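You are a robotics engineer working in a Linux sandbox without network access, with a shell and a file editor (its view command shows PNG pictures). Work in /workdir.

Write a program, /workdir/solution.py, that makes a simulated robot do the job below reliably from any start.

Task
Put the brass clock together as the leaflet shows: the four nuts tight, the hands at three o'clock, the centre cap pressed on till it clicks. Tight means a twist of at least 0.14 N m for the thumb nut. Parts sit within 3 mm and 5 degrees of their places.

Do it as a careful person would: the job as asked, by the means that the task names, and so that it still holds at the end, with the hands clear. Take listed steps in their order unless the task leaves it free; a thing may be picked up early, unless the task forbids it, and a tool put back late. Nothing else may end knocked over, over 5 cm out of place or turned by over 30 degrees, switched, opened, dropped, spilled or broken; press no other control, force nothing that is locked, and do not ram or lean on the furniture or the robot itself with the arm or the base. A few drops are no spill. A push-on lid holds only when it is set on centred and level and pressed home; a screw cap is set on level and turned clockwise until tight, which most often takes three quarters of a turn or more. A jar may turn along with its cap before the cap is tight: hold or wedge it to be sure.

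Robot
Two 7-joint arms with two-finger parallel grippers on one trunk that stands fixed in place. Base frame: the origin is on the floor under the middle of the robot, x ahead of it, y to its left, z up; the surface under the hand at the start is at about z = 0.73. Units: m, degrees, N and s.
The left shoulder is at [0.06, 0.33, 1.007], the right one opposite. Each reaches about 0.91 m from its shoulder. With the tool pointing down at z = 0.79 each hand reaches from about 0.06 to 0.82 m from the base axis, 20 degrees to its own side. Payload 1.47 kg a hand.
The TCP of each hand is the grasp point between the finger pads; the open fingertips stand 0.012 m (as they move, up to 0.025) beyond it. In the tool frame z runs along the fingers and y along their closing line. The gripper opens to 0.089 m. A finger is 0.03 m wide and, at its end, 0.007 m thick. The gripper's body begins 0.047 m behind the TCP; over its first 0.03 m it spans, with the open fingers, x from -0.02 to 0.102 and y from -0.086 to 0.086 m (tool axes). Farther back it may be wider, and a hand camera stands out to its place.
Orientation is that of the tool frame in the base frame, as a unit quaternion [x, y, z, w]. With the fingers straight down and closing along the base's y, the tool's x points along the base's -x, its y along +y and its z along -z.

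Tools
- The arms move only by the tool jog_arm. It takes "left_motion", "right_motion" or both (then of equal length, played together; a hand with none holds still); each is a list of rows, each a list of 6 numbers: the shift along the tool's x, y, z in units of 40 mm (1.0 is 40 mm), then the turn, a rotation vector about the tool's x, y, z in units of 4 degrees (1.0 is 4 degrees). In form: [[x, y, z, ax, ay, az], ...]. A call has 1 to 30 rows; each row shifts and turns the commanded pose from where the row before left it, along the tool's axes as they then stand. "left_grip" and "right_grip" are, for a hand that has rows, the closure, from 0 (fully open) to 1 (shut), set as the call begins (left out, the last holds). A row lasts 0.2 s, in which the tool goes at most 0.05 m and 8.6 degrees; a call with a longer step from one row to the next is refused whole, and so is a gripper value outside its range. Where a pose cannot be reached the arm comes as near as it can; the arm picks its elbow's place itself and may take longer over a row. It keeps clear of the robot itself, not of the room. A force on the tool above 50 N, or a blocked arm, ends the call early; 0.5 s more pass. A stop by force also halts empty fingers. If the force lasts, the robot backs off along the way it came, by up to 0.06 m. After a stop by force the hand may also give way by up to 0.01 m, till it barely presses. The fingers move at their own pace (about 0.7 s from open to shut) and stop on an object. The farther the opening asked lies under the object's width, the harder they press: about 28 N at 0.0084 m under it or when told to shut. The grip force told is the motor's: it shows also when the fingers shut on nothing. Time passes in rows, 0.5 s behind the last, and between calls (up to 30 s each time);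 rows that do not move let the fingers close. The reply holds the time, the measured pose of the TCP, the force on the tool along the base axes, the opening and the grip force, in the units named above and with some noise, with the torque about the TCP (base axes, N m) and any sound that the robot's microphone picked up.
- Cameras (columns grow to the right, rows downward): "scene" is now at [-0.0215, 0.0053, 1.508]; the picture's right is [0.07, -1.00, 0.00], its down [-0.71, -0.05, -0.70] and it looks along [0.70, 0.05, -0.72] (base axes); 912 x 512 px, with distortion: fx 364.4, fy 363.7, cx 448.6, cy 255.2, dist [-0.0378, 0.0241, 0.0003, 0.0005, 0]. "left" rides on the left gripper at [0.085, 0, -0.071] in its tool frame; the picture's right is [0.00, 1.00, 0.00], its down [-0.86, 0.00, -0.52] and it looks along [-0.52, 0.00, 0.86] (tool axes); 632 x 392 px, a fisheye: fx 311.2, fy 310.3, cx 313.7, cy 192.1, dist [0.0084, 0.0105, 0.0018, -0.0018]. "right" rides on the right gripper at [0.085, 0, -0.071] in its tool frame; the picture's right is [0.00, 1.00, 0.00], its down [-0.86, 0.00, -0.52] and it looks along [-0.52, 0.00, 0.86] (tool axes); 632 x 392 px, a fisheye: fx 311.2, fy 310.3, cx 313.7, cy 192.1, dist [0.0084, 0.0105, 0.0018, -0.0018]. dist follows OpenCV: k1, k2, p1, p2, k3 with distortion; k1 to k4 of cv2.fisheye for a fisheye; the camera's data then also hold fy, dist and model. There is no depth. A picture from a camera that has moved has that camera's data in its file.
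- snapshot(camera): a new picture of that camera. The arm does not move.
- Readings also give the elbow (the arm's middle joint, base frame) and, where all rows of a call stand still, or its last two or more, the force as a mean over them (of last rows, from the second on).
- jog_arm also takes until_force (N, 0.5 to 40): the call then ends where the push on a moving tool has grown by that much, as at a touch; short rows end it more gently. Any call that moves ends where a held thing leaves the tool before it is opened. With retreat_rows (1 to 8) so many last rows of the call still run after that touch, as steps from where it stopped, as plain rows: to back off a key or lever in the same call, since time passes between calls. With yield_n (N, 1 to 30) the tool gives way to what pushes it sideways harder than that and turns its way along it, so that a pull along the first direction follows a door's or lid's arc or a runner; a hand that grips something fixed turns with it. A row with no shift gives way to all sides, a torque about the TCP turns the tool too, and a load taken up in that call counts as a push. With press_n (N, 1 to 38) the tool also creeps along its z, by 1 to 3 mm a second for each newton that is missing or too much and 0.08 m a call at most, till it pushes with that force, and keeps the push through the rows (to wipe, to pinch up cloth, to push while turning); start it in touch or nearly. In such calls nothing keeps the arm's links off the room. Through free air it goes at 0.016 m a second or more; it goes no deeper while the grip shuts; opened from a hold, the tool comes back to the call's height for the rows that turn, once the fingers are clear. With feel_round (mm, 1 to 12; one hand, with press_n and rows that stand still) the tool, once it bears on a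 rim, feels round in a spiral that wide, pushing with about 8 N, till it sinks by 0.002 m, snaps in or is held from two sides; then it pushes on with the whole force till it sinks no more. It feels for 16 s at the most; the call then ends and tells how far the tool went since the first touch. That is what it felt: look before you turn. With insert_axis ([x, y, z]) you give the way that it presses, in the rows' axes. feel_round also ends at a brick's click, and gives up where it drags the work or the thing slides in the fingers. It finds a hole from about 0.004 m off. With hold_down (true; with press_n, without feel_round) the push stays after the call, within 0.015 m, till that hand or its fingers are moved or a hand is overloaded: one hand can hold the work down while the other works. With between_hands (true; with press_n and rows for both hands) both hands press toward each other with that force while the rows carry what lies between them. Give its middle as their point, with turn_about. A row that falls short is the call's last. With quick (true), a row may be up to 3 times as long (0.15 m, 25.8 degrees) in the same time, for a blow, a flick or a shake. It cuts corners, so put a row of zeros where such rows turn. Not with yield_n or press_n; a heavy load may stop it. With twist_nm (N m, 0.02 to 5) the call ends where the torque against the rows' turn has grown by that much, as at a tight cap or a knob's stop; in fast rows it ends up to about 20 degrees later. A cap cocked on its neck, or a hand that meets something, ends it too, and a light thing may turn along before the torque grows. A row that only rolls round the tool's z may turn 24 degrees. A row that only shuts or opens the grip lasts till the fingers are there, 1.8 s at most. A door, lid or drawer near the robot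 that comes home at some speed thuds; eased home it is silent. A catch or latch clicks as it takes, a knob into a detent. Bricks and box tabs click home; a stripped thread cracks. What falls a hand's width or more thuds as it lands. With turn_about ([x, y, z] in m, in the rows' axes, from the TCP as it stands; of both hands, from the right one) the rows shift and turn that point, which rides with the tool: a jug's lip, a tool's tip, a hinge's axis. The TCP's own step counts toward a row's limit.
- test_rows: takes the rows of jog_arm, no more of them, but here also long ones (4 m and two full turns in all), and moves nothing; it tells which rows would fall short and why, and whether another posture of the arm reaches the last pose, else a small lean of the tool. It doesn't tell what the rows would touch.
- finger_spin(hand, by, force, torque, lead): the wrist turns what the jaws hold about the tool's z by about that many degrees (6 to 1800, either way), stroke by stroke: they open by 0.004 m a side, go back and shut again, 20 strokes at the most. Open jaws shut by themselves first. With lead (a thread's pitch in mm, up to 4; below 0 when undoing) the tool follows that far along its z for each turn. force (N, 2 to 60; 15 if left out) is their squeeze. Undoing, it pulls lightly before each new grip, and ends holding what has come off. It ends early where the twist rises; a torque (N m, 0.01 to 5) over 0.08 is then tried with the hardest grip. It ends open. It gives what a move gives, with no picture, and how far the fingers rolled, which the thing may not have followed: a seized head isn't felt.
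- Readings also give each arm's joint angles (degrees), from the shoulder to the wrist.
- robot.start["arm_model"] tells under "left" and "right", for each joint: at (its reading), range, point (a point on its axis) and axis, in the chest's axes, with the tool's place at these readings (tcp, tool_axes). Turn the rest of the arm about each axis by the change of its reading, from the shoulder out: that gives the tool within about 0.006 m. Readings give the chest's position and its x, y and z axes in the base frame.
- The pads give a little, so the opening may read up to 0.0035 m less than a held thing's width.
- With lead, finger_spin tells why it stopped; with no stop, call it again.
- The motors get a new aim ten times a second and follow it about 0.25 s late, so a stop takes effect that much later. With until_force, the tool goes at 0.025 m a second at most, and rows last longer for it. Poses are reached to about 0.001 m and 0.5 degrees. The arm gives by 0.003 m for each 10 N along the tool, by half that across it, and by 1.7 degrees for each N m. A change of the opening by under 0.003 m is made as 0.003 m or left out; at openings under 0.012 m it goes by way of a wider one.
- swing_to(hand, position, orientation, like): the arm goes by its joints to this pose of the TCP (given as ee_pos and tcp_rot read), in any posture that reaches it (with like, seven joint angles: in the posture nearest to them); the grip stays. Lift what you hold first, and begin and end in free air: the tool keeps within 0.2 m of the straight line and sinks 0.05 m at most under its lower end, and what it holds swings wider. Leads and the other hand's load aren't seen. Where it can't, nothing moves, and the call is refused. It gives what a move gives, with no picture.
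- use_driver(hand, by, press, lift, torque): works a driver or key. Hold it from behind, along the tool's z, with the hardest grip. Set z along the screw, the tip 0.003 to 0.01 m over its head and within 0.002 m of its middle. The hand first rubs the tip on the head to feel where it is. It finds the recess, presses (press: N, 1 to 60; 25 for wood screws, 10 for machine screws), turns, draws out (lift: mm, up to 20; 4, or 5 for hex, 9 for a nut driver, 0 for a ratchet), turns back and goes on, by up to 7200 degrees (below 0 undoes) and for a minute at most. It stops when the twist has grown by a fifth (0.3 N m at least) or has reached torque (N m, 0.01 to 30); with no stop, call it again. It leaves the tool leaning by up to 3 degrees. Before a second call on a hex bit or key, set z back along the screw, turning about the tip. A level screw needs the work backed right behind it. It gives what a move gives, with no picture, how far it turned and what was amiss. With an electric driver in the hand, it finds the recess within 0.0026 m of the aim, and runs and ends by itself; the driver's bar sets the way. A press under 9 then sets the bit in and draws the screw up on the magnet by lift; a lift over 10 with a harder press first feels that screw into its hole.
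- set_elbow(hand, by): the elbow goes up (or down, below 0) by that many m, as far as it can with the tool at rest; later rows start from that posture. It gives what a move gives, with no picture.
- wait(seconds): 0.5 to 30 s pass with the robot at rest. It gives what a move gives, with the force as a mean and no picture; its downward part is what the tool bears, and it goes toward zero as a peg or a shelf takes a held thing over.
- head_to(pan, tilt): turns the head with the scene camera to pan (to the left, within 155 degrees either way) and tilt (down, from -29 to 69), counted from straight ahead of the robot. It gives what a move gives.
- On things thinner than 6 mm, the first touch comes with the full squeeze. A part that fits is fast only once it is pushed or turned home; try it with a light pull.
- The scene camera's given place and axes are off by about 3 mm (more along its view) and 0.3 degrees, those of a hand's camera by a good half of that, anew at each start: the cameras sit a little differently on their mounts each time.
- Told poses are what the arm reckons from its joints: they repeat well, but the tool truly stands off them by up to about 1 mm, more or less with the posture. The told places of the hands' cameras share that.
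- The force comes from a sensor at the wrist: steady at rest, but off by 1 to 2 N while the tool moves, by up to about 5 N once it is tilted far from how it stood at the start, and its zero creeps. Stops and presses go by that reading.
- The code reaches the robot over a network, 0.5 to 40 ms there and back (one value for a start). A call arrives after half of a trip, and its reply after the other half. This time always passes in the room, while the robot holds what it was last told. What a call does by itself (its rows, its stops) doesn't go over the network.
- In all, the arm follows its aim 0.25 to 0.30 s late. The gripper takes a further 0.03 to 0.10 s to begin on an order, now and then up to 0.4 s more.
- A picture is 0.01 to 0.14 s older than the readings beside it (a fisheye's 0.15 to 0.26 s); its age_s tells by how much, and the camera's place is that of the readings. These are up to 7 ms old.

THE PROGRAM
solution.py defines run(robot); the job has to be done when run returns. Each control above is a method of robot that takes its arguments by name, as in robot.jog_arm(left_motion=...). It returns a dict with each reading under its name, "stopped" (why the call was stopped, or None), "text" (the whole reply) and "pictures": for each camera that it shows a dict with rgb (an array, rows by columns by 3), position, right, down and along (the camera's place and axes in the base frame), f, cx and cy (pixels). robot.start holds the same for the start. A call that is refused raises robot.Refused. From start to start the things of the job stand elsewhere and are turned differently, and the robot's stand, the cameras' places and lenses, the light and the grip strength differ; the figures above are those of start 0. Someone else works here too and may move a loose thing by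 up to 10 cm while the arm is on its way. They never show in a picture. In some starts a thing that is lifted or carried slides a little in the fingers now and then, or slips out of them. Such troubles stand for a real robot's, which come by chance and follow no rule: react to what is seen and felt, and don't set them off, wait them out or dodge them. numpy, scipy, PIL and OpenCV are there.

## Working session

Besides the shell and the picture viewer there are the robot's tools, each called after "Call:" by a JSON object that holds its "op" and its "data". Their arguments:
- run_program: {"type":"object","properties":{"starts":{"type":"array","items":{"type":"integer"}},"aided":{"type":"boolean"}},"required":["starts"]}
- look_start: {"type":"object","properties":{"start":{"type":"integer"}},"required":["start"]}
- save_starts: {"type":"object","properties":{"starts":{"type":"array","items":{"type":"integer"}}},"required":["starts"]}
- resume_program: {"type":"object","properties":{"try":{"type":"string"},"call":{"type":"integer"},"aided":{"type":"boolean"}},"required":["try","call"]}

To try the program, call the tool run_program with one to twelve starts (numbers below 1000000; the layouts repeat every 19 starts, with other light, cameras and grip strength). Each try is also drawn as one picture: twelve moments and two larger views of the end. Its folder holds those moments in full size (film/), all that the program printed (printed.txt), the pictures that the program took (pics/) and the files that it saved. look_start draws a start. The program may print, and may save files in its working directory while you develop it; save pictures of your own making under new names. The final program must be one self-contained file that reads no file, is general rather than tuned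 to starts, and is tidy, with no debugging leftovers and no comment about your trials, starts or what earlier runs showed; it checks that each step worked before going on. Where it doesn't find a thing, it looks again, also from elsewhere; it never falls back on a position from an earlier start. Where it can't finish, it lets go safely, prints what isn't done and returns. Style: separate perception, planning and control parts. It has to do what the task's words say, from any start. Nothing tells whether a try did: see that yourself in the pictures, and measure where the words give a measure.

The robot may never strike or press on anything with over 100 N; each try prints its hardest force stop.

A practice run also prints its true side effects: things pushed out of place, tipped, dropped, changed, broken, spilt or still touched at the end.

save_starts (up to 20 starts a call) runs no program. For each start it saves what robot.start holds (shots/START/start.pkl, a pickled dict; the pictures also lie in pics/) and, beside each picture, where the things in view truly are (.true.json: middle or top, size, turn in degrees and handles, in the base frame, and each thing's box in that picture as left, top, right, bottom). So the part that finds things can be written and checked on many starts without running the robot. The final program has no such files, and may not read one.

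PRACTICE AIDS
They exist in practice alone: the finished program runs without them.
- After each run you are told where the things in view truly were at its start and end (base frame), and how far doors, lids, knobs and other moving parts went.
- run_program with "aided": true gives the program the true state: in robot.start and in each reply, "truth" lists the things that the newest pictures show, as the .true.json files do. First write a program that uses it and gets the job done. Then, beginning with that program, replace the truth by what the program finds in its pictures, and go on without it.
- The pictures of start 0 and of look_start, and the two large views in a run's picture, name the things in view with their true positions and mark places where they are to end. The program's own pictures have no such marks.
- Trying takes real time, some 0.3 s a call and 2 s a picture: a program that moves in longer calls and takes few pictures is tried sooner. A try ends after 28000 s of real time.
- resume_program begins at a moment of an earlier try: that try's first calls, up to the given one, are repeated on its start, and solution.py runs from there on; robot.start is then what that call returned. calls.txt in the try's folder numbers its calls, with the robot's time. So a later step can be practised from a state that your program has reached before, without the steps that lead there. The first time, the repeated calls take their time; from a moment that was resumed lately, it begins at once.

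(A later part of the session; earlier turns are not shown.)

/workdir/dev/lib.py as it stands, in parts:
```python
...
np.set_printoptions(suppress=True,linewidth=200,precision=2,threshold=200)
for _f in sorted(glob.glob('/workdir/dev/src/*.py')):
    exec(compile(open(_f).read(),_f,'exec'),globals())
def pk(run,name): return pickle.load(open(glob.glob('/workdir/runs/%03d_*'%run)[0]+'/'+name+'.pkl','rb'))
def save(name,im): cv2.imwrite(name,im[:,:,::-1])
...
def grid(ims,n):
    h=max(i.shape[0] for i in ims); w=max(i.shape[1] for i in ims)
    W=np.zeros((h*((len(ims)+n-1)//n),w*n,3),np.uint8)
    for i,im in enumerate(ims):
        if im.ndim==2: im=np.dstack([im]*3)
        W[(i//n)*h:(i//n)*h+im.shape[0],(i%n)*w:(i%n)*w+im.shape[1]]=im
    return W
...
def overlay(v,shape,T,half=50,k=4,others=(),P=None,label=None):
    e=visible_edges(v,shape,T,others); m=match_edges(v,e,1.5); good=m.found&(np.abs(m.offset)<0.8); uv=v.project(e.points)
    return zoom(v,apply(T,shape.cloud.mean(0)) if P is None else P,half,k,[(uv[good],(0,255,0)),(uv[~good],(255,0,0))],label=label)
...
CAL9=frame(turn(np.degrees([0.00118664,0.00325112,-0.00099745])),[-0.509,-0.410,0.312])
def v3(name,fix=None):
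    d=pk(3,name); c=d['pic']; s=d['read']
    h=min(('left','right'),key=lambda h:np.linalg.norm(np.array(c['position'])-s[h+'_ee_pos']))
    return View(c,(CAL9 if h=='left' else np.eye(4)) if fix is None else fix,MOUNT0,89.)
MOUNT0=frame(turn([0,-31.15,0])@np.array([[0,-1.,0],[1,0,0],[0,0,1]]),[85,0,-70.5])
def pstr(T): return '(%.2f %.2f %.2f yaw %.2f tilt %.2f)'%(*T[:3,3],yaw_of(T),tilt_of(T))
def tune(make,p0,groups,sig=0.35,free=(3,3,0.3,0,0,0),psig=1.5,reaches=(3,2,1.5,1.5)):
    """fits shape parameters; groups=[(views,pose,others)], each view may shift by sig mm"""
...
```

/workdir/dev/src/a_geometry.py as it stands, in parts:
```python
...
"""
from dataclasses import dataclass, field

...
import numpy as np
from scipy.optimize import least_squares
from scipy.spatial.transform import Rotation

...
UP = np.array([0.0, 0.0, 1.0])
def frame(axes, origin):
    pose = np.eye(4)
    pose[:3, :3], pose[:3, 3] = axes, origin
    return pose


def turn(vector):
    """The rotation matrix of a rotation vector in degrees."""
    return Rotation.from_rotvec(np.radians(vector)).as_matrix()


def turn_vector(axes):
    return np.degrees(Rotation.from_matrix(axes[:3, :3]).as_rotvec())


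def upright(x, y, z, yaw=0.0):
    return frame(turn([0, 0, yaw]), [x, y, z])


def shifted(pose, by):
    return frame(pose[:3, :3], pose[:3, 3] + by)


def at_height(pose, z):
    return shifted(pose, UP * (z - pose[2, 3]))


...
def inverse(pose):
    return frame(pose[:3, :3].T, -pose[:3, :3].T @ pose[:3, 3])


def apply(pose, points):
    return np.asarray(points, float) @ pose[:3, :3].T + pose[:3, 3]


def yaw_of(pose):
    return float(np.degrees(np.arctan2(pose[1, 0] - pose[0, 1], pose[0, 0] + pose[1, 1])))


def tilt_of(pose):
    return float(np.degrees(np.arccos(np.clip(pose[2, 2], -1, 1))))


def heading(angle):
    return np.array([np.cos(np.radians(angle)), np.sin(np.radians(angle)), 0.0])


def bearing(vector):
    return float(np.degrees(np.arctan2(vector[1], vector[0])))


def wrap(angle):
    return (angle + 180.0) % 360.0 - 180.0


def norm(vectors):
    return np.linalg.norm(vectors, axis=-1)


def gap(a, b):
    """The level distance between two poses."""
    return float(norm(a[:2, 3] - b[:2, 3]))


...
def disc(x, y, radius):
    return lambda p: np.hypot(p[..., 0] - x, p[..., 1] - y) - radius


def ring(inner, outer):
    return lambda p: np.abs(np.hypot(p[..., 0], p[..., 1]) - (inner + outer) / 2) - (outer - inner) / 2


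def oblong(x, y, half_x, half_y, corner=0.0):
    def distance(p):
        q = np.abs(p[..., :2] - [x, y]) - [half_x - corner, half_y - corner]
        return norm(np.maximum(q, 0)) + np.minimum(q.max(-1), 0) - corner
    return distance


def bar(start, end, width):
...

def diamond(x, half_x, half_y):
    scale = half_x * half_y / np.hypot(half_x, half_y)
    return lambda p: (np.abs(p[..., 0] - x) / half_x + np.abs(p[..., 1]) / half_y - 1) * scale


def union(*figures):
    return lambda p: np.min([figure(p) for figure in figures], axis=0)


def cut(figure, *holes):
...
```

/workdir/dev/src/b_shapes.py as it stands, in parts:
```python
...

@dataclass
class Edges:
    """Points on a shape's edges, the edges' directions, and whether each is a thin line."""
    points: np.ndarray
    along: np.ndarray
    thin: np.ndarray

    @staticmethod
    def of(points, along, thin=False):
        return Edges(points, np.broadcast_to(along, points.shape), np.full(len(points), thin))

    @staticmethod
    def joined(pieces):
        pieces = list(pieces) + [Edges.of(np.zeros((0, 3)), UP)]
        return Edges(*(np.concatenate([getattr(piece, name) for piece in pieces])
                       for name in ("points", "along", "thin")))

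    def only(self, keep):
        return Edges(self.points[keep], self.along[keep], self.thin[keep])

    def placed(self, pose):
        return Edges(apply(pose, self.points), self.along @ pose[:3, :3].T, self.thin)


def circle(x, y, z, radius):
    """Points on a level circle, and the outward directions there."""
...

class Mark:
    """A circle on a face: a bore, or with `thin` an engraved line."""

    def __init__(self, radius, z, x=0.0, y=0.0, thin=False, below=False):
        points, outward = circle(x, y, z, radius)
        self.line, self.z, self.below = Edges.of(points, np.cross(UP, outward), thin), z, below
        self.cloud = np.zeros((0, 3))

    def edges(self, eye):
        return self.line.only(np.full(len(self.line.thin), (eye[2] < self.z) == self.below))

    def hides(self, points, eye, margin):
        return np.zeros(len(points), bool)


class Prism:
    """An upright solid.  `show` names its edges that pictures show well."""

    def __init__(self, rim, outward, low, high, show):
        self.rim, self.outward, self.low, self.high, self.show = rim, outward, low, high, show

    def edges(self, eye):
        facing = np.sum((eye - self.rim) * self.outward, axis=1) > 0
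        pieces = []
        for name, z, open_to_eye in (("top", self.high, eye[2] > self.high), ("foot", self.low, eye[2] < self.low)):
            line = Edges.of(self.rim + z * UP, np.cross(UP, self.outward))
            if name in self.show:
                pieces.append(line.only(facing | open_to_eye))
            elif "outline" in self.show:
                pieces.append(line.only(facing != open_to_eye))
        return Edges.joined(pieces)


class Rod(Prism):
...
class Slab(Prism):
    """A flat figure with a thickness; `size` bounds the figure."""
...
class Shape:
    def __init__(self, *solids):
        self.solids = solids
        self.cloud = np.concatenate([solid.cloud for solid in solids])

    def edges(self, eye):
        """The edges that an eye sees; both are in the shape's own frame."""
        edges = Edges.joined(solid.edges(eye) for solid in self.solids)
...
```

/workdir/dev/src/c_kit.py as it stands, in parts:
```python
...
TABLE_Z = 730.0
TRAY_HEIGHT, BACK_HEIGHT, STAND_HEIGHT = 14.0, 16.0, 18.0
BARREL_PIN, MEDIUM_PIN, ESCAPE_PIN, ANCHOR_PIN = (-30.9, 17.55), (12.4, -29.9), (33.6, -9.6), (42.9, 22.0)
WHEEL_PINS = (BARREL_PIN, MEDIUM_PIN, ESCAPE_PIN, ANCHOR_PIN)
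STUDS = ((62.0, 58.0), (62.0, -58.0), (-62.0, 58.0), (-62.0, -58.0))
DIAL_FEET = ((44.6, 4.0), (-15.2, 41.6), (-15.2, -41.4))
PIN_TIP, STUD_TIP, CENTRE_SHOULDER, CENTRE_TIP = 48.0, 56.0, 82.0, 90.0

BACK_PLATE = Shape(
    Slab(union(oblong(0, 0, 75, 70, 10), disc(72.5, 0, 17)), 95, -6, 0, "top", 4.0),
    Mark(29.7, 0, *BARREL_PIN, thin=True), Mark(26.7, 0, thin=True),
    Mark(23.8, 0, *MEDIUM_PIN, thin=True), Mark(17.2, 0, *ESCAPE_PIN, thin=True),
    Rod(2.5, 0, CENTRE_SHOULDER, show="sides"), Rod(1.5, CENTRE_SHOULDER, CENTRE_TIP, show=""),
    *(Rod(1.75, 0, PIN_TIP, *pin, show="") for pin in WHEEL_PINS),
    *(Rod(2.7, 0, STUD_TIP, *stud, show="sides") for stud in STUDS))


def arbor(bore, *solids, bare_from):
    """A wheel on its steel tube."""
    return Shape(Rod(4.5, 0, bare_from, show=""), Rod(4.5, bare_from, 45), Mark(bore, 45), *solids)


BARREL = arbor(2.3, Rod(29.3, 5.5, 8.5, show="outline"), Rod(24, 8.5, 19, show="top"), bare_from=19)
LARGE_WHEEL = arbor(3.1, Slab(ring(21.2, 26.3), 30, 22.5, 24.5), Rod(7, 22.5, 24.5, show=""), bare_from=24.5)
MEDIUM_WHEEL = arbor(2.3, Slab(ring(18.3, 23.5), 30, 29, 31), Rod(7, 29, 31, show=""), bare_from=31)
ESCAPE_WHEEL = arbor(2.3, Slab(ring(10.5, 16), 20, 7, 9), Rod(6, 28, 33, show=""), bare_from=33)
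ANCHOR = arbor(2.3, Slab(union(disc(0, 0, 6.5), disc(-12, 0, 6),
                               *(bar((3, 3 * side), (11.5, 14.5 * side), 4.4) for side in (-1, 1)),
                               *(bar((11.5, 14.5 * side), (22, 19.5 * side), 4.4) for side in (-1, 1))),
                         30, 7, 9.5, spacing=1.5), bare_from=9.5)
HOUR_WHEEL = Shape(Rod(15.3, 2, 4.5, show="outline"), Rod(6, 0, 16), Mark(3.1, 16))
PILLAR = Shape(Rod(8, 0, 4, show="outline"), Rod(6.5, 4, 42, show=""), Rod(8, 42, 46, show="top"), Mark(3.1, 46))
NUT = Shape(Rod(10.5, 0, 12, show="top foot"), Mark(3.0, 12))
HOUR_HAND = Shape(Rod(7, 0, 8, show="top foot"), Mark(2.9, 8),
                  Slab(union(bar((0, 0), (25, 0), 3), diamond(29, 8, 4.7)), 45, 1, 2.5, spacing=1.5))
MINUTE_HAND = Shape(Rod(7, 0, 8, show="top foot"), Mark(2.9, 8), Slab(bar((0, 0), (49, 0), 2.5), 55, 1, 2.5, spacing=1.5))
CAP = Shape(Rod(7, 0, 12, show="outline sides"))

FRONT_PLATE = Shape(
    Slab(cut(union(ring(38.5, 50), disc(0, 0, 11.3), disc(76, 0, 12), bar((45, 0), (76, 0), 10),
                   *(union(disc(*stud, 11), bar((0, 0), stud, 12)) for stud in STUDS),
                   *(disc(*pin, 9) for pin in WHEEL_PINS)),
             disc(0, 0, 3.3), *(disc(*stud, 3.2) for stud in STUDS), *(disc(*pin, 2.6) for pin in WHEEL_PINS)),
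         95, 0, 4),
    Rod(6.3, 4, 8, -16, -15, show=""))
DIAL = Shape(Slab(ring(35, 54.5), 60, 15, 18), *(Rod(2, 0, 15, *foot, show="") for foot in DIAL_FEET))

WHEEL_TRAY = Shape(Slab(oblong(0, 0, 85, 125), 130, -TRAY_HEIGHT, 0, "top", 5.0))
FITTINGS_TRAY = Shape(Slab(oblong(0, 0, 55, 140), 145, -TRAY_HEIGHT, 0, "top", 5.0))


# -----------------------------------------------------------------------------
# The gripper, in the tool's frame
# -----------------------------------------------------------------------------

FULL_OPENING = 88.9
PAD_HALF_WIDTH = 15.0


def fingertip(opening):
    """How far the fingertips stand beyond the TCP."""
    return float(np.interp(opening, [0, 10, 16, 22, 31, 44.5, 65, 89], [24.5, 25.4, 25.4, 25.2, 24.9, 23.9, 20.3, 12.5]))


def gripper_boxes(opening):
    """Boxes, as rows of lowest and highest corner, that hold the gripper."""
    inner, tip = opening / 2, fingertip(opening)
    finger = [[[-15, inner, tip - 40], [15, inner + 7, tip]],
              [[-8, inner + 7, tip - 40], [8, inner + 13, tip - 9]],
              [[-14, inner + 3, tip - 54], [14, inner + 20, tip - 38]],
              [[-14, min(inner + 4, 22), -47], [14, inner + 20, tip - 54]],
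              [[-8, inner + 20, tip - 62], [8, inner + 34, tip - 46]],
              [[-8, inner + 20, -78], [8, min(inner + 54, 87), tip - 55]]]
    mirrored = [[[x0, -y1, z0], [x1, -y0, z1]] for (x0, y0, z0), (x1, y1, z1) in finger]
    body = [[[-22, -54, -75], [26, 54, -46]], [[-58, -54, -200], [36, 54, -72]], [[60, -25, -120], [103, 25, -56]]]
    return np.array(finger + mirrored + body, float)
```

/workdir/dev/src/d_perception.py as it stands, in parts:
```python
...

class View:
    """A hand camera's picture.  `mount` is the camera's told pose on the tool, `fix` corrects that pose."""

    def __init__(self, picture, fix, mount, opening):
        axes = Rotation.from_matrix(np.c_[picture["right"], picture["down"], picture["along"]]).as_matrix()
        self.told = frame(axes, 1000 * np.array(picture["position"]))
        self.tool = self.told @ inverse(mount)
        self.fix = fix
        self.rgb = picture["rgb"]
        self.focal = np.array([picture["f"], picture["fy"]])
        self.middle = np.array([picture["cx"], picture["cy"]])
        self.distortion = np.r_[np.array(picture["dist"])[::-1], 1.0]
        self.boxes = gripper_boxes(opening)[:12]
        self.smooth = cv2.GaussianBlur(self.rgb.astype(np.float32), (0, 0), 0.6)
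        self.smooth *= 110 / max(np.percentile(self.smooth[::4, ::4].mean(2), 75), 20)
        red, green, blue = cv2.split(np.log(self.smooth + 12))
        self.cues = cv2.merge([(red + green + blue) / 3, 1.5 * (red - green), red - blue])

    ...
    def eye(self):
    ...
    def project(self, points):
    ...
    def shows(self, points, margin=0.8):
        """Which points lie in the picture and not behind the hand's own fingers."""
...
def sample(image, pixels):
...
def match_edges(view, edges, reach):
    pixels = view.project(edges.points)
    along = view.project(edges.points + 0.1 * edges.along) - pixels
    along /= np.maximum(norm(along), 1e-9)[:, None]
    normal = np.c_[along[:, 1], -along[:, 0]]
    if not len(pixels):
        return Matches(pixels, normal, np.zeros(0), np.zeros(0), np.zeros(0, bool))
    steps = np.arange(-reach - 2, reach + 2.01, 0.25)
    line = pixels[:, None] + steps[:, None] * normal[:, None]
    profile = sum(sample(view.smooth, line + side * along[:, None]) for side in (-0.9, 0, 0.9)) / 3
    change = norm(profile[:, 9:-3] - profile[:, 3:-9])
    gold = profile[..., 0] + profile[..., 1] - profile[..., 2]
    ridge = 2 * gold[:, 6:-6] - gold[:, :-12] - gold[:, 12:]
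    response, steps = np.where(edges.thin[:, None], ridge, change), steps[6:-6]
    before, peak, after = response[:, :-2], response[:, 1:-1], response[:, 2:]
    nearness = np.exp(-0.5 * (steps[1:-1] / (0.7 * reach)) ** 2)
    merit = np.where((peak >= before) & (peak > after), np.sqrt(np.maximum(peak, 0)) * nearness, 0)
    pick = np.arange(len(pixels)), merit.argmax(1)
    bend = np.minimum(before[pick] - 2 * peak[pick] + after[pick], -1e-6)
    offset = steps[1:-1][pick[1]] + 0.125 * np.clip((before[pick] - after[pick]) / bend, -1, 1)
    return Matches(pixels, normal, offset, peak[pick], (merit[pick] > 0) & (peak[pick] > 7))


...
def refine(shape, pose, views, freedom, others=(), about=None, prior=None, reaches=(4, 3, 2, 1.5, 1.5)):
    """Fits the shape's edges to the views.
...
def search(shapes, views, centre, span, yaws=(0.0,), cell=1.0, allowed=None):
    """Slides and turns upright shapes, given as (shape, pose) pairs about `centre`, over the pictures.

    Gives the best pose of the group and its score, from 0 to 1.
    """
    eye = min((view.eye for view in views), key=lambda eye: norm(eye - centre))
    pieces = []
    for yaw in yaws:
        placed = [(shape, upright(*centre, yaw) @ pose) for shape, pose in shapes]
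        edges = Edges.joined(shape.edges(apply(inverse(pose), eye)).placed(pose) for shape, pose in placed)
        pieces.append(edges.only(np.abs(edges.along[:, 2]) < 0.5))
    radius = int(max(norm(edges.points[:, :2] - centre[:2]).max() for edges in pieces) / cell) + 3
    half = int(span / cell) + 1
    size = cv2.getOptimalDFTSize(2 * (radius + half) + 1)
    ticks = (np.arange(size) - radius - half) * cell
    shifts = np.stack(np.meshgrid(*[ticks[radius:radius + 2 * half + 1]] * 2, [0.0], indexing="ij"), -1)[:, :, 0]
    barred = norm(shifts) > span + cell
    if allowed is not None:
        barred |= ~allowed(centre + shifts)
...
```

View /workdir/pics/a.png

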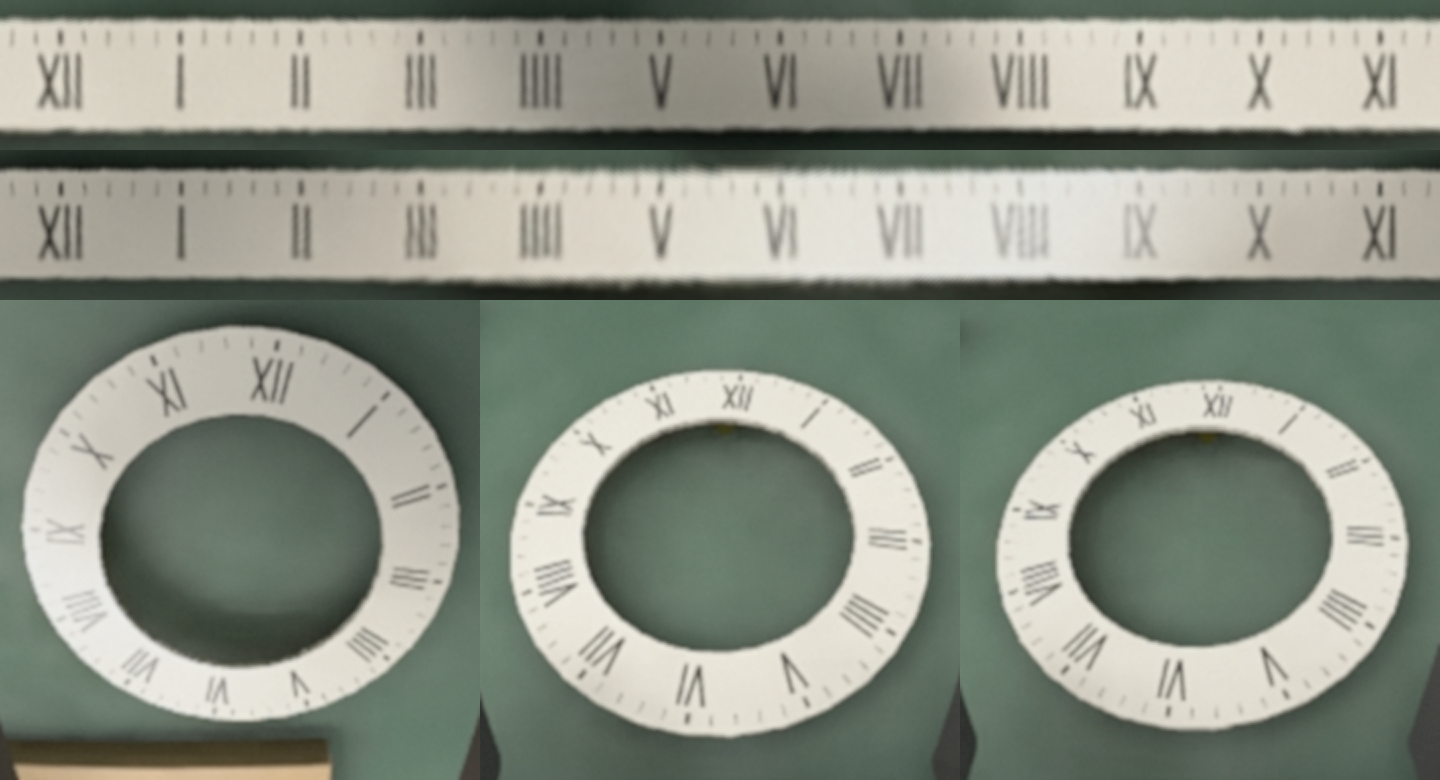

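```bash
cd /workdir; python - <<'EOF'
import re
p='dev/src/b_shapes.py'; s=open(p).read()
s=s.replace('''    """Points on a shape's edges, the edges' directions, and whether each is a thin line."""
    points: np.ndarray
    along: np.ndarray
    thin: np.ndarray

    @staticmethod
    def of(points, along, thin=False):
        return Edges(points, np.broadcast_to(along, points.shape), np.full(len(points), thin))
''','''    """Points on a shape's edges, the edges' directions, and their kinds."""
    points: np.ndarray
    along: np.ndarray
    kind: np.ndarray

    @staticmethod
    def of(points, along, kind=STEP):
        return Edges(points, np.broadcast_to(along, points.shape), np.full(len(points), kind))
''').replace('"along", "thin")','"along", "kind")').replace('self.thin[keep]','self.kind[keep]').replace(', self.thin)',', self.kind)')
s=s.replace('@dataclass\nclass Edges','STEP, GOLD_LINE, DARK_LINE = 0, 1, -1\n\n\n@dataclass\nclass Edges')
a=s.index('class Mark:'); b=s.index('class Prism')
s=s[:a]+'''class Drawing:
    """Lines on a face that looks up."""

    def __init__(self, lines):
        self.lines, self.cloud = lines, np.zeros((0, 3))

    def edges(self, eye):
        return self.lines.only(self.lines.points[:, 2] < eye[2])

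    def hides(self, points, eye, margin):
        return np.zeros(len(points), bool)


def round_mark(radius, z, x=0.0, y=0.0, kind=STEP):
    points, outward = circle(x, y, z, radius)
    return Drawing(Edges.of(points, np.cross(UP, outward), kind))


def stroke(start, end, count):
    span = np.subtract(end, start)
    return Edges.of(start + (np.arange(count)[:, None] + 0.5) / count * span, span / norm(span), DARK_LINE)


'''+s[b:]
open(p,'w').write(s)
p='dev/src/d_perception.py'; s=open(p).read()
s=s.replace('np.where(edges.thin[:, None], ridge, change)','np.where(edges.kind[:, None] == STEP, change, edges.kind[:, None] * ridge)')
s=s.replace('pieces.append(edges.only(np.abs(edges.along[:, 2]) < 0.5))','pieces.append(edges.only((np.abs(edges.along[:, 2]) < 0.5) & (edges.kind == STEP)))')
s=s.replace('np.fft.','fft.')
open(p,'w').write(s)
p='dev/src/a_geometry.py'; s=open(p).read()
s=s.replace('from scipy.optimize','from scipy import fft\nfrom scipy.optimize')
s=s.replace('''def diamond(x, half_x, half_y):
    scale = half_x * half_y / np.hypot(half_x, half_y)
    return lambda p: (np.abs(p[..., 0] - x) / half_x + np.abs(p[..., 1]) / half_y - 1) * scale
''','''def kite(x, back, front, half_width):
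    def distance(p):
        return np.max([(side * (p[..., 0] - x) * half_width + (np.abs(p[..., 1]) - half_width) * length)
                       / np.hypot(length, half_width) for side, length in ((-1, back), (1, front))], axis=0)
    return distance
''')
open(p,'w').write(s)
p='dev/src/c_kit.py'; s=open(p).read()
a=s.index('BACK_PLATE = '); b=s.index('WHEEL_TRAY = ')
s=s[:a]+'''BACK_PLATE = Shape(
    Slab(union(oblong(0, 0, 75, 70, 10), disc(72.5, 0, 17)), 95, -6, 0, "top", 4.0),
    *(round_mark(radius, 0, *pin, kind=GOLD_LINE)
      for radius, pin in ((29.7, BARREL_PIN), (26.7, (0, 0)), (23.8, MEDIUM_PIN), (17.2, ESCAPE_PIN))),
    Rod(2.5, 0, CENTRE_SHOULDER, show="sides"), Rod(1.5, CENTRE_SHOULDER, CENTRE_TIP, show=""),
    *(Rod(1.75, 0, PIN_TIP, *pin, show="") for pin in WHEEL_PINS),
    *(Rod(2.7, 0, STUD_TIP, *stud, show="sides") for stud in STUDS))


def arbor(bore, *solids, bare_from):
    """A wheel on its steel tube."""
    return Shape(Rod(4.5, 0, bare_from, show=""), Rod(4.5, bare_from, 45), round_mark(bore, 45), *solids)


def numerals(z):
    """The dial's hour ticks and the strokes of its numerals."""
    letters = {"I": [(0, 0)], "V": [(-2, 0), (2, 0)], "X": [(-2, 2), (2, -2)]}
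    lines = []
    for hour, word in enumerate("XII I II III IIII V VI VII VIII IX X XI".split()):
        widths = np.array([2.45 if letter == "I" else 4.5 for letter in word])
        middles = np.cumsum(widths) - widths / 2 - widths.sum() / 2
        strokes = [stroke([50.2, 0, z], [52.6, 0, z], 2)]
        strokes += [stroke([48.1, -middle - top, z], [38.6, -middle - foot, z], 4)
                    for letter, middle in zip(word, middles) for top, foot in letters[letter]]
        lines.append(Edges.joined(strokes).placed(upright(0, 0, 0, -30 * hour)))
    return Drawing(Edges.joined(lines))


def clock_hand(blade, length):
    return Shape(Rod(6.9, 0, 8, show="top foot"), round_mark(3.0, 8), Slab(blade, length + 3, 0.7, 2, spacing=1.5))


BARREL = arbor(2.3, Rod(29.15, 4.6, 7.6, show="outline"), Rod(24, 7.6, 19.4, show="top"), bare_from=19.4)
LARGE_WHEEL = arbor(3.1, Slab(ring(21.3, 26.1), 30, 22, 25), Rod(7, 22, 25, show=""), bare_from=25)
MEDIUM_WHEEL = arbor(2.3, Slab(ring(18.35, 23.3), 30, 28.5, 31.4), Rod(7, 28.5, 31.4, show=""), bare_from=31.4)
ESCAPE_WHEEL = arbor(2.3, Slab(ring(11.4, 17.3), 22, 7, 10.4), Rod(6, 28, 33, show=""), bare_from=33)
ANCHOR = arbor(2.3, Slab(union(disc(0, 0, 6.5), disc(-12.1, 0, 5.8),
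                               *(bar((3, 0), (11.1, 14.55 * side), 4.3) for side in (-1, 1)),
                               *(bar((11.1, 14.55 * side), (21.7, 19.5 * side), 4.3) for side in (-1, 1))),
                         30, 7, 11, spacing=1.5), bare_from=11)
HOUR_WHEEL = Shape(Rod(15.1, 2, 4.7, show="outline"), Rod(6, 0, 16), round_mark(3.1, 16))
PILLAR = Shape(Rod(8, 0, 3.5, show="outline"), Rod(5, 3.5, 42.5, show=""), Rod(7.1, 18, 28, show="sides"),
               Rod(8, 42.5, 46, show="top"), round_mark(3.1, 46))
NUT = Shape(Rod(6, 0, 2.4, show=""), Rod(10.35, 2.4, 12, show="top foot"), round_mark(3.0, 12))
HOUR_HAND = clock_hand(union(bar((0, 0), (25, 0), 2.5), kite(27.4, 5.4, 9.8, 4.85)), 38)
MINUTE_HAND = clock_hand(bar((0, 0), (48.4, 0), 2.1), 50)
CAP = Shape(Rod(6.9, 0, 11, show="top foot sides"))

FRONT_PLATE = Shape(
    Slab(cut(union(ring(38.7, 49.9), disc(0, 0, 11.05), disc(76, 0, 11.9), bar((45, 0), (76, 0), 9.5),
                   *(union(disc(x, y, 10.9), bar((0, 0), (x, y), 11.05), bar((0, 0), (x / 2, y / 2), 11.9))
                     for x, y in STUDS),
                   *(disc(*pin, 8.6) for pin in WHEEL_PINS), disc(26, -24, 10)),
             disc(0, 0, 3.4), *(disc(*stud, 3.2) for stud in STUDS), *(disc(*pin, 2.65) for pin in WHEEL_PINS),
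             *(disc(*foot, 2.2) for foot in DIAL_FEET)),
         95, 0.5, 4),
    Rod(6.3, 4, 8, -16, -15, show=""))
DIAL = Shape(Slab(ring(35, 54.5), 60, 16.8, 18), numerals(18), *(Rod(2.5, 0, 16.8, *foot, show="") for foot in DIAL_FEET))

'''+s[b:]
open(p,'w').write(s)
EOF
cat > /tmp/t.py <<'EOF'
exec(open('/workdir/dev/lib.py').read())
import time
D=[pk(6,n) for n in ('sl','sm','sr')]; V=[View(d['pic'],np.eye(4),MOUNT0,89.) for d in D]
tr=json.load(open('shots/0/pics/000_scene.true.json'))['things']
ims=[]
for name,S,z,yaws in (('wt',WHEEL_TRAY,744,np.arange(-90,90,2.)),('ft',FITTINGS_TRAY,744,np.arange(-90,90,2.)),('back',BACK_PLATE,746,np.arange(-180,180,4.)),('front',FRONT_PLATE,748,np.arange(-180,180,4.)),('dial',DIAL,730,[0])):
    t=time.time(); T,s=search([(S,np.eye(4))],V,np.array([700,0,z],float),520,yaws,3.0); t1=time.time()
    f=refine(S,T,V,[5,5,1,0,0,3],reaches=(6,4,3,2,2)); print(name,pstr(T),'%.2f'%s,pstr(f.pose),'%.2f'%f.support,'t %.1f'%(t1-t))
    if name in('wt','ft'):
        b=S.solids[0].rim.max(0)
        p,S,Ts=tune(lambda a,b:Shape(Slab(oblong(0,0,a,b),150,-14,0,'top',5.)),dict(a=b[0],b=b[1]),[(V,f.pose)],sig=0.5,free=(5,5,1,0,0,2),psig=8,reaches=(8,6,4,2,2)); f.pose=Ts[0 if name=='wt' else 2]
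        for t in tr:
            q=apply(inverse(f.pose),1000*np.array(t['centre']))
            if abs(q[0])<p['a'] and abs(q[1])<p['b']: print('   ',t['name'],q, t['yaw']+90-yaw_of(f.pose))
    ims.append(overlay(V[{'wt':0,'back':1}.get(name,2)],S,f.pose,130,2))
v=v3('dial_0'); f=refine(DIAL,upright(773.25,-312.5,730.7,-7),[v],[1,1,1,0,0,1],reaches=(1.5,1.5)); print(pstr(f.pose),f.support); ims.append(overlay(v,DIAL,f.pose,130,2))
save('pics/a.png',grid(ims,3))
for i in (3,9,13):
    tr=json.load(open('shots/%d/pics/000_scene.true.json'%i))['things']; N={t['name']:t for t in tr}
    for ref,keys in (('escape wheel',('spring','large','medium','clock anchor','hour wheel')),('hour hand',('clock pillar','minute','thumb'))):
        T=upright(*(1000*np.array(N[ref]['centre'])),N[ref]['yaw']+90)
        print(i,ref,[(t['name'][:8],tuple(np.round(apply(inverse(T),1000*np.array(t['centre']))[:2]).astype(int).tolist())) for t in tr if t['name'].startswith(keys)])
EOF
python /tmp/t.py
```

```text
wt (697.00 318.00 744.00 yaw 14.00 tilt 0.00) 0.90 (697.12 318.41 743.55 yaw 13.14 tilt 0.00) 0.86 t 0.4
a=85.27(0.16) b=125.27(0.22) | support 0.95
    spring barrel [44.19 89.93 24.27] -0.1522480366326775
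    escape wheel [-48.54   0.69  24.27] -0.1522480366326775
    clock anchor [-48.91  87.04  24.27] -0.1522480366326775
    large clock wheel [43.71 -4.43 24.27] -0.1522480366326775
    medium clock wheel [ 44.3  -89.81  24.27] -0.1522480366326775
    hour wheel [-48.76 -79.36   9.27] -0.1522480366326775
ft (613.00 -216.00 744.00 yaw -4.00 tilt 0.00) 0.90 (613.05 -216.62 741.97 yaw -3.93 tilt 0.00) 0.58 t 0.4
a=54.84(0.10) b=134.56(0.23) | support 0.97
    clock pillar [ 28.29 112.33  24.78] -0.5182613999606875
    clock pillar [27.82 67.15 24.78] -0.5182613999606875
    clock pillar [28.26 23.05 24.78] -0.5182613999606875
    clock pillar [ 27.79 -22.12  24.78] -0.5182613999606875
    hour hand [  7.54 -70.85   5.78] -0.5182613999606875
    minute hand [  14.81 -112.41    5.78] -0.5182613999606875
    thumb nut [-29.93 112.78   7.78] -0.5182613999606875
back (790.00 39.00 746.00 yaw -16.00 tilt 0.00) 0.81 (791.21 38.52 746.38 yaw -17.53 tilt 0.00) 0.82 t 0.5
front (790.00 -141.00 748.00 yaw 0.00 tilt 0.00) 0.54 (790.02 -141.17 748.67 yaw -0.08 tilt 0.00) 0.79 t 0.6
dial (826.00 -324.00 730.00 yaw 0.00 tilt 0.00) 0.97 (823.68 -323.96 733.45 yaw 5.83 tilt 0.00) 0.60 t 0.2
(773.27 -312.48 730.63 yaw -7.02 tilt 0.00) 0.9623655913978495
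3 escape wheel [('spring b', (93, 90)), ('clock an', (0, 87)), ('large cl', (93, -5)), ('medium c', (93, -90)), ('hour whe', (0, -79))]
3 hour hand [('clock pi', (20, 184)), ('clock pi', (21, 139)), ('clock pi', (20, 94)), ('clock pi', (20, 49)), ('minute h', (6, -41)), ('thumb nu', (-38, 184))]
9 escape wheel [('spring b', (92, 90)), ('clock an', (-1, 87)), ('large cl', (92, -4)), ('medium c', (93, -89)), ('hour whe', (0, -80))]
9 hour hand [('clock pi', (20, 184)), ('clock pi', (19, 139)), ('clock pi', (20, 94)), ('clock pi', (20, 49)), ('minute h', (6, -40)), ('thumb nu', (-38, 184))]
13 escape wheel [('spring b', (92, 90)), ('clock an', (-1, 86)), ('large cl', (92, -5)), ('medium c', (93, -90)), ('hour whe', (0, -80))]
13 hour hand [('clock pi', (20, 184)), ('clock pi', (20, 139)), ('clock pi', (20, 94)), ('clock pi', (19, 49)), ('minute h', (6, -41)), ('thumb nu', (-38, 184))]
```

View /workdir/pics/a.png

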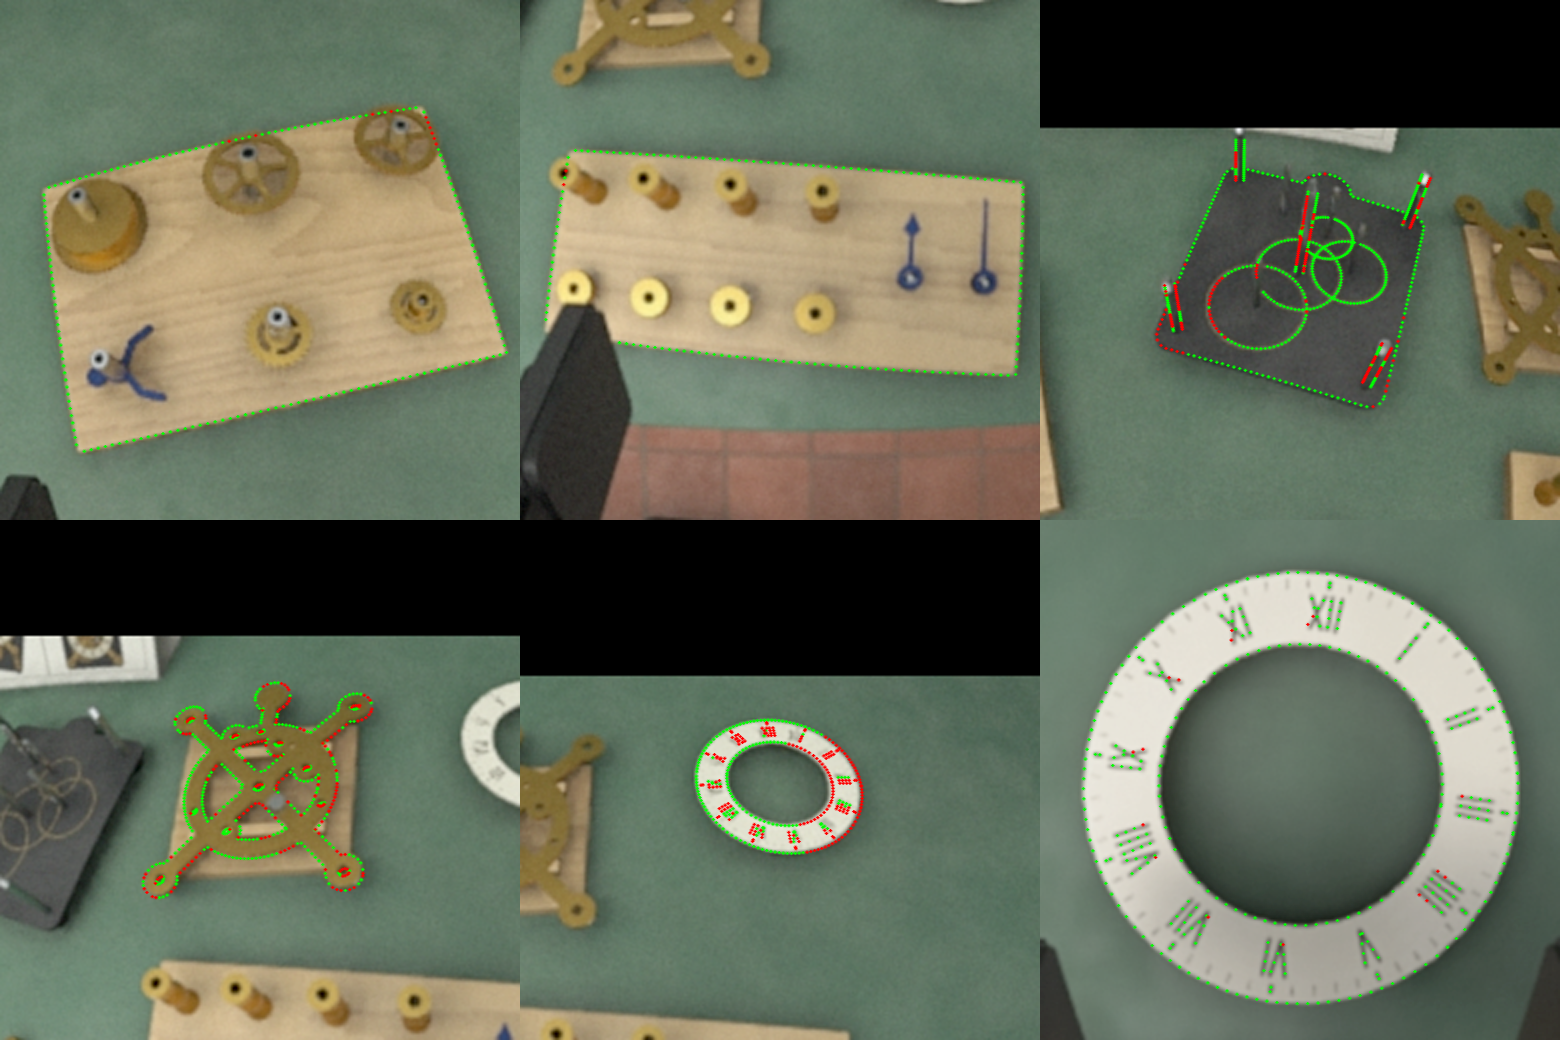

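```bash
cd /workdir; python - <<'EOF'
p='dev/src/c_kit.py'; s=open(p).read()
a=s.index('WHEEL_TRAY = '); b=s.index('# ------')
s=s[:a]+'''WHEEL_TRAY = Shape(Slab(oblong(0, 0, 85, 125), 130, -TRAY_HEIGHT, 0, "top", 5.0))
FITTINGS_TRAY = Shape(Slab(oblong(0, 0, 55, 135), 140, -TRAY_HEIGHT, 0, "top", 5.0))
STAND = Shape(Slab(oblong(0, 0, 55, 60), 65, -STAND_HEIGHT, -8, "", 5.0))


@dataclass
class Grip:
    """Where the jaws may take a part, in its frame."""
    width: float
    height: float                 # of the middle of the band that is held
    depth: float                  # of the fingers' lowest corner under that
    spots: tuple = tuple((0.0, 0.0, yaw) for yaw in range(-180, 180, 15))
    leans: tuple = (0, 6, 12, 18, 24, 30)
    deepening: float = 0.0        # more depth for each degree of lean


@dataclass(eq=False)
class Thing:
    """Something on the bench.  It rides on its carrier: a tray, the clock, an arm, or None for the table."""
    name: str
    shape: Shape
    carrier: object = None
    place: np.ndarray = None      # its pose in the carrier's frame
    keyed: bool = False           # whether its turn about the upright matters
    grip: Grip = None
    seat: np.ndarray = None       # its pose in the finished clock
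    gates: tuple = ()             # heights over the seat at which it meets a pin's end or a hole

    @property
    def pose(self):
        return self.place if self.carrier is None else self.carrier.pose @ self.place

    def put(self, pose, carrier=None):
        self.carrier, self.place = carrier, pose if carrier is None else inverse(carrier.pose) @ pose


class Bench:
    """What is known of the things on the table."""

    def __init__(self):
        def loose(name, shape, height, **more):
            return Thing(name, shape, None, upright(0, 0, TABLE_Z + height), **more)

        def wheel(name, shape, slot, pin, band, gates=(PIN_TIP,)):
            return Thing(name, shape, self.wheel_tray, upright(*slot, 0), False, Grip(9, *band), upright(*pin, 0), gates)

        def hand(name, shape, y, height, yaw):
            return Thing(name, shape, self.fittings_tray, upright(-6.5, y, 0), True,
                         Grip(14, 5, 3.2, ((0, 0, 0), (0, 0, 180))), upright(0, 0, height, yaw), on_centre(height))

        def on_centre(height):
            return CENTRE_TIP - height, CENTRE_SHOULDER - height

        self.wheel_tray = loose("wheel tray", WHEEL_TRAY, TRAY_HEIGHT, keyed=True)
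        self.fittings_tray = loose("fittings tray", FITTINGS_TRAY, TRAY_HEIGHT, keyed=True)
        self.stand = loose("stand", STAND, STAND_HEIGHT, keyed=True)
        self.clock = loose("back plate", BACK_PLATE, BACK_HEIGHT, keyed=True, grip=Grip(5, 70, 12))
        self.anchor = Thing("anchor", ANCHOR, self.wheel_tray, upright(-48.5, 87, 0, -90), True, Grip(9, 35, 10),
                            upright(*ANCHOR_PIN, 0, bearing(np.subtract(ESCAPE_PIN, ANCHOR_PIN))), (PIN_TIP,))
        self.wheels = [self.anchor,
                       wheel("escape wheel", ESCAPE_WHEEL, (-48.5, 0.3), ESCAPE_PIN, (40, 5)),
                       wheel("barrel", BARREL, (44, 90), BARREL_PIN, (34, 11)),
                       wheel("large wheel", LARGE_WHEEL, (44, -5), (0, 0), (36, 8.5), on_centre(0)),
                       wheel("medium wheel", MEDIUM_WHEEL, (44, -90), MEDIUM_PIN, (39.5, 6))]
        self.pillars = [Thing(f"pillar {i + 1}", PILLAR, self.fittings_tray, upright(28, 112.5 - 45 * i, 0), False,
                              Grip(16, 38, 14), upright(*stud, 0), (STUD_TIP,)) for i, stud in enumerate(STUDS)]
        spoke = bearing(STUDS[0])
        self.front = loose("front plate", FRONT_PLATE, STAND_HEIGHT, keyed=True,
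                           grip=Grip(12, 2, 4.5, ((*16.8 * heading(spoke)[:2], spoke),), (25, 29, 33)),
                           seat=upright(0, 0, 46), gates=(*on_centre(46), STUD_TIP - 46, PIN_TIP - 46))
        self.nuts = [Thing(f"nut {i + 1}", NUT, self.fittings_tray, upright(-30, 112.5 - 45 * i, 0), False,
                           Grip(20.7, 8, 4), upright(*stud, 50), (STUD_TIP - 50,)) for i, stud in enumerate(STUDS)]
        rim = tuple((*43.2 * heading(at)[:2], at + side) for at in range(0, 360, 15) for side in (-90, 90))
        self.dial = loose("dial", DIAL, 0, keyed=True, grip=Grip(22.5, 17.4, 4.5, rim, deepening=0.16),
                          seat=upright(0, 0, 46), gates=(4,))
        self.hour_wheel = Thing("hour wheel", HOUR_WHEEL, self.wheel_tray, upright(-48.5, -79.5, 0), False,
                                Grip(12, 11.5, 4.8), upright(0, 0, 50), on_centre(50))
        self.hands = [hand("hour hand", HOUR_HAND, -71, 66, -90), hand("minute hand", MINUTE_HAND, -112, 74, 0)]
        self.cap = loose("cap", CAP, 0, grip=Grip(14, 6.5, 4), seat=upright(0, 0, CENTRE_SHOULDER),
                         gates=on_centre(CENTRE_SHOULDER)[:1])
        self.parts = [*self.wheels, *self.pillars, self.front, *self.nuts, self.dial, self.hour_wheel,
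                      *self.hands, self.cap]
        self.things = [self.wheel_tray, self.fittings_tray, self.clock, self.stand, *self.parts]
        self.table = None

    def riders(self, carrier):
        return [thing for thing in self.things if thing.carrier is carrier]

    def near(self, point, radius, but=()):
        """(shape, pose) of the things that come within the radius of the point, seen from above."""
        return [(thing.shape, thing.pose) for thing in self.things
                if thing not in but and norm(thing.pose[:2, 3] - point[:2]) < radius + thing.shape.radius]


'''+s[b:]
s=s.replace('PAD_HALF_WIDTH = 15.0','PAD_WIDTH = 30.0')
open(p,'w').write(s)
p='dev/src/b_shapes.py'; s=open(p).read()
s=s.replace('''for solid in solids])

''','''for solid in solids])
        self.radius, self.top = norm(self.cloud[:, :2]).max(), self.cloud[:, 2].max()

''')
open(p,'w').write(s)
p='dev/src/d_perception.py'; s=open(p).read()
s=s.replace('''    def __init__(self, picture, fix, mount, opening):
        axes = Rotation.from_matrix(np.c_[picture["right"], picture["down"], picture["along"]]).as_matrix()
        self.told = frame(axes, 1000 * np.array(picture["position"]))
        self.tool = self.told @ inverse(mount)
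        self.fix = fix
''','''    def __init__(self, picture, tool, mount, fix, opening):
        self.tool, self.told, self.fix, self.opening = tool, tool @ mount, fix, opening
''').replace('''"""A hand camera's picture.  `mount` is the camera's told pose on the tool, `fix` corrects that pose."""''','''"""A hand camera's picture.  `mount` is the camera's told pose on the tool; `fix` corrects it."""''')
s=s.replace('class View:','''def told_pose(picture):
    axes = Rotation.from_matrix(np.c_[picture["right"], picture["down"], picture["along"]]).as_matrix()
    return frame(axes, 1000 * np.array(picture["position"]))


class View:''')
s+='''def read_dial(view, pose):
    """The dial's pose, turned till its numerals lie on the dark strokes in the picture."""
    light = view.cues[..., 0]
    darkness = cv2.medianBlur(light, 5) - cv2.GaussianBlur(light, (0, 0), 0.5)
    darkness = np.clip(cv2.morphologyEx(light, cv2.MORPH_BLACKHAT, np.ones((5, 5))), 0, 0.5)
    strokes = DIAL.edges(1e4 * UP)
    poses = [pose @ upright(0, 0, 0, yaw) for yaw in np.arange(0, 360, 0.75)]
    points = np.array([apply(turned, strokes.points[strokes.kind == DARK_LINE]) for turned in poses])
    seen = view.shows(points)
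    return poses[np.argmax((sample(darkness, view.project(points)) * seen).sum(1) / (seen.sum(1) + 1))]


def level_freedom(thing, height=0.7):
    return np.array([4, 4, height, 0, 0, 4 * thing.keyed])


def sight(thing, view, span, others=(), allowed=None):
    """Looks in one close view for an upright thing near where it is thought to be."""
    expected = thing.pose
    cell = max(0.5, span / 60, thing.shape.radius / 90)
    yaws = [yaw_of(expected)]
    if thing.keyed and thing.shape is not DIAL:
        step = np.degrees(1.5 * cell / thing.shape.radius)
        yaws = yaws + np.arange(-1, 1.001, 1 / np.ceil(min(span, 60) / step)) * min(span, 60)
    pose, _ = search([(thing.shape, np.eye(4))], [view], expected[:3, 3], span, yaws, cell, allowed)
    if thing.shape is DIAL:
        pose = read_dial(view, refine(DIAL, pose, [view], [4, 4, 0.3, 0, 0, 0], others).pose)
    return refine(thing.shape, pose, [view], level_freedom(thing, 0.3), others)


def locate(thing, riders, views, allowed):
    """Looks for a loose thing all over the table."""
    cell = 3.0 if thing.shape.radius > 40 else 1.0
    by_outline = thing.keyed and thing.shape is not DIAL
    yaws = np.arange(-180, 180, np.degrees(1.7 * cell / thing.shape.radius)) if by_outline else [0.0]
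    centre = np.array([*BENCH_MIDDLE, thing.pose[2, 3]])
    pose, _ = search([(thing.shape, np.eye(4))], views, centre, BENCH_RADIUS, yaws, cell, allowed)
    view = min(views, key=lambda view: norm(view.eye - pose[:3, 3]))
    if thing.shape is DIAL:
        pose = read_dial(view, refine(DIAL, pose, [view], [4, 4, 0.3, 0, 0, 0]).pose)
    best, best_merit = None, -1.0
    for yaw in (0, 90, 180, 270) if by_outline else (0,):
        turned = pose @ upright(0, 0, 0, yaw)
        others = [(rider.shape, turned @ rider.place) for rider in riders]
        fit = refine(thing.shape, turned, [view], level_freedom(thing, 0.3), others, reaches=(6, 4, 3, 2, 2))
        loads = [refine(rider.shape, fit.pose @ rider.place, [view], [1.5, 1.5, 0, 0, 0, 0], reaches=(3, 2)).support
                 for rider in riders]
        merit = fit.support + sum(loads) / max(len(loads), 1)
        if merit > best_merit:
            best, best_merit = fit, merit
    return best


class TableTop:
    """The table as the views show it: how far a point lies from its edge, and from anything on it."""
    CELL = 4.0

    def __init__(self, views):
        ticks = np.arange(-BENCH_RADIUS, BENCH_RADIUS, self.CELL)
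        points = np.stack(np.meshgrid(BENCH_MIDDLE[0] + ticks, BENCH_MIDDLE[1] + ticks, [TABLE_Z], indexing="ij"), -1)[:, :, 0]
        middle = norm((points[..., :2] - BENCH_MIDDLE) / [150, 400]) < 1
        bare = np.zeros(middle.shape, np.uint8)
        for view in views:
            seen = view.shows(points, 3.0)
            tint = sample(cv2.GaussianBlur(view.cues, (0, 0), 1.5), view.project(points))[..., 1:]
            bare |= seen & (norm(tint - np.median(tint[seen & middle], axis=0)) < 0.22)
        bare = cv2.morphologyEx(bare, cv2.MORPH_OPEN, np.ones((3, 3)))
        outline = max(cv2.findContours(bare, cv2.RETR_EXTERNAL, cv2.CHAIN_APPROX_SIMPLE)[0], key=cv2.contourArea)
        top = cv2.fillConvexPoly(np.zeros_like(bare), cv2.convexHull(outline), 1)
        self.maps = [cv2.distanceTransform(np.pad(area, 1), cv2.DIST_L2, 5)[1:-1, 1:-1] * self.CELL
                     for area in (top, bare & top)]

    def look_up(self, which, points):
        cells = np.round((points[..., :2] - BENCH_MIDDLE + BENCH_RADIUS) / self.CELL).astype(int)
        cells = np.clip(cells, 0, len(self.maps[which]) - 1)
        return self.maps[which][cells[..., 0], cells[..., 1]]

    def from_edge(self, points):
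        return self.look_up(0, points)

    def room(self, points):
        return self.look_up(1, points)


'''
s=s.replace('''    darkness = cv2.medianBlur(light, 5) - cv2.GaussianBlur(light, (0, 0), 0.5)
''','')
s=s.replace('def told_pose','BENCH_MIDDLE, BENCH_RADIUS = np.array([700.0, 20.0]), 560.0\n\n\ndef told_pose')
open(p,'w').write(s)
p='dev/lib.py'; s=open(p).read()
s=s.replace("return View(c,(CAL9 if h=='left' else np.eye(4)) if fix is None else fix,MOUNT0,89.)","return mkview(c,(CAL9 if h=='left' else np.eye(4)) if fix is None else fix)\ndef mkview(c,fix=np.eye(4)): return View(c,told_pose(c)@inverse(MOUNT0),MOUNT0,fix,89.)")
open(p,'w').write(s)
EOF
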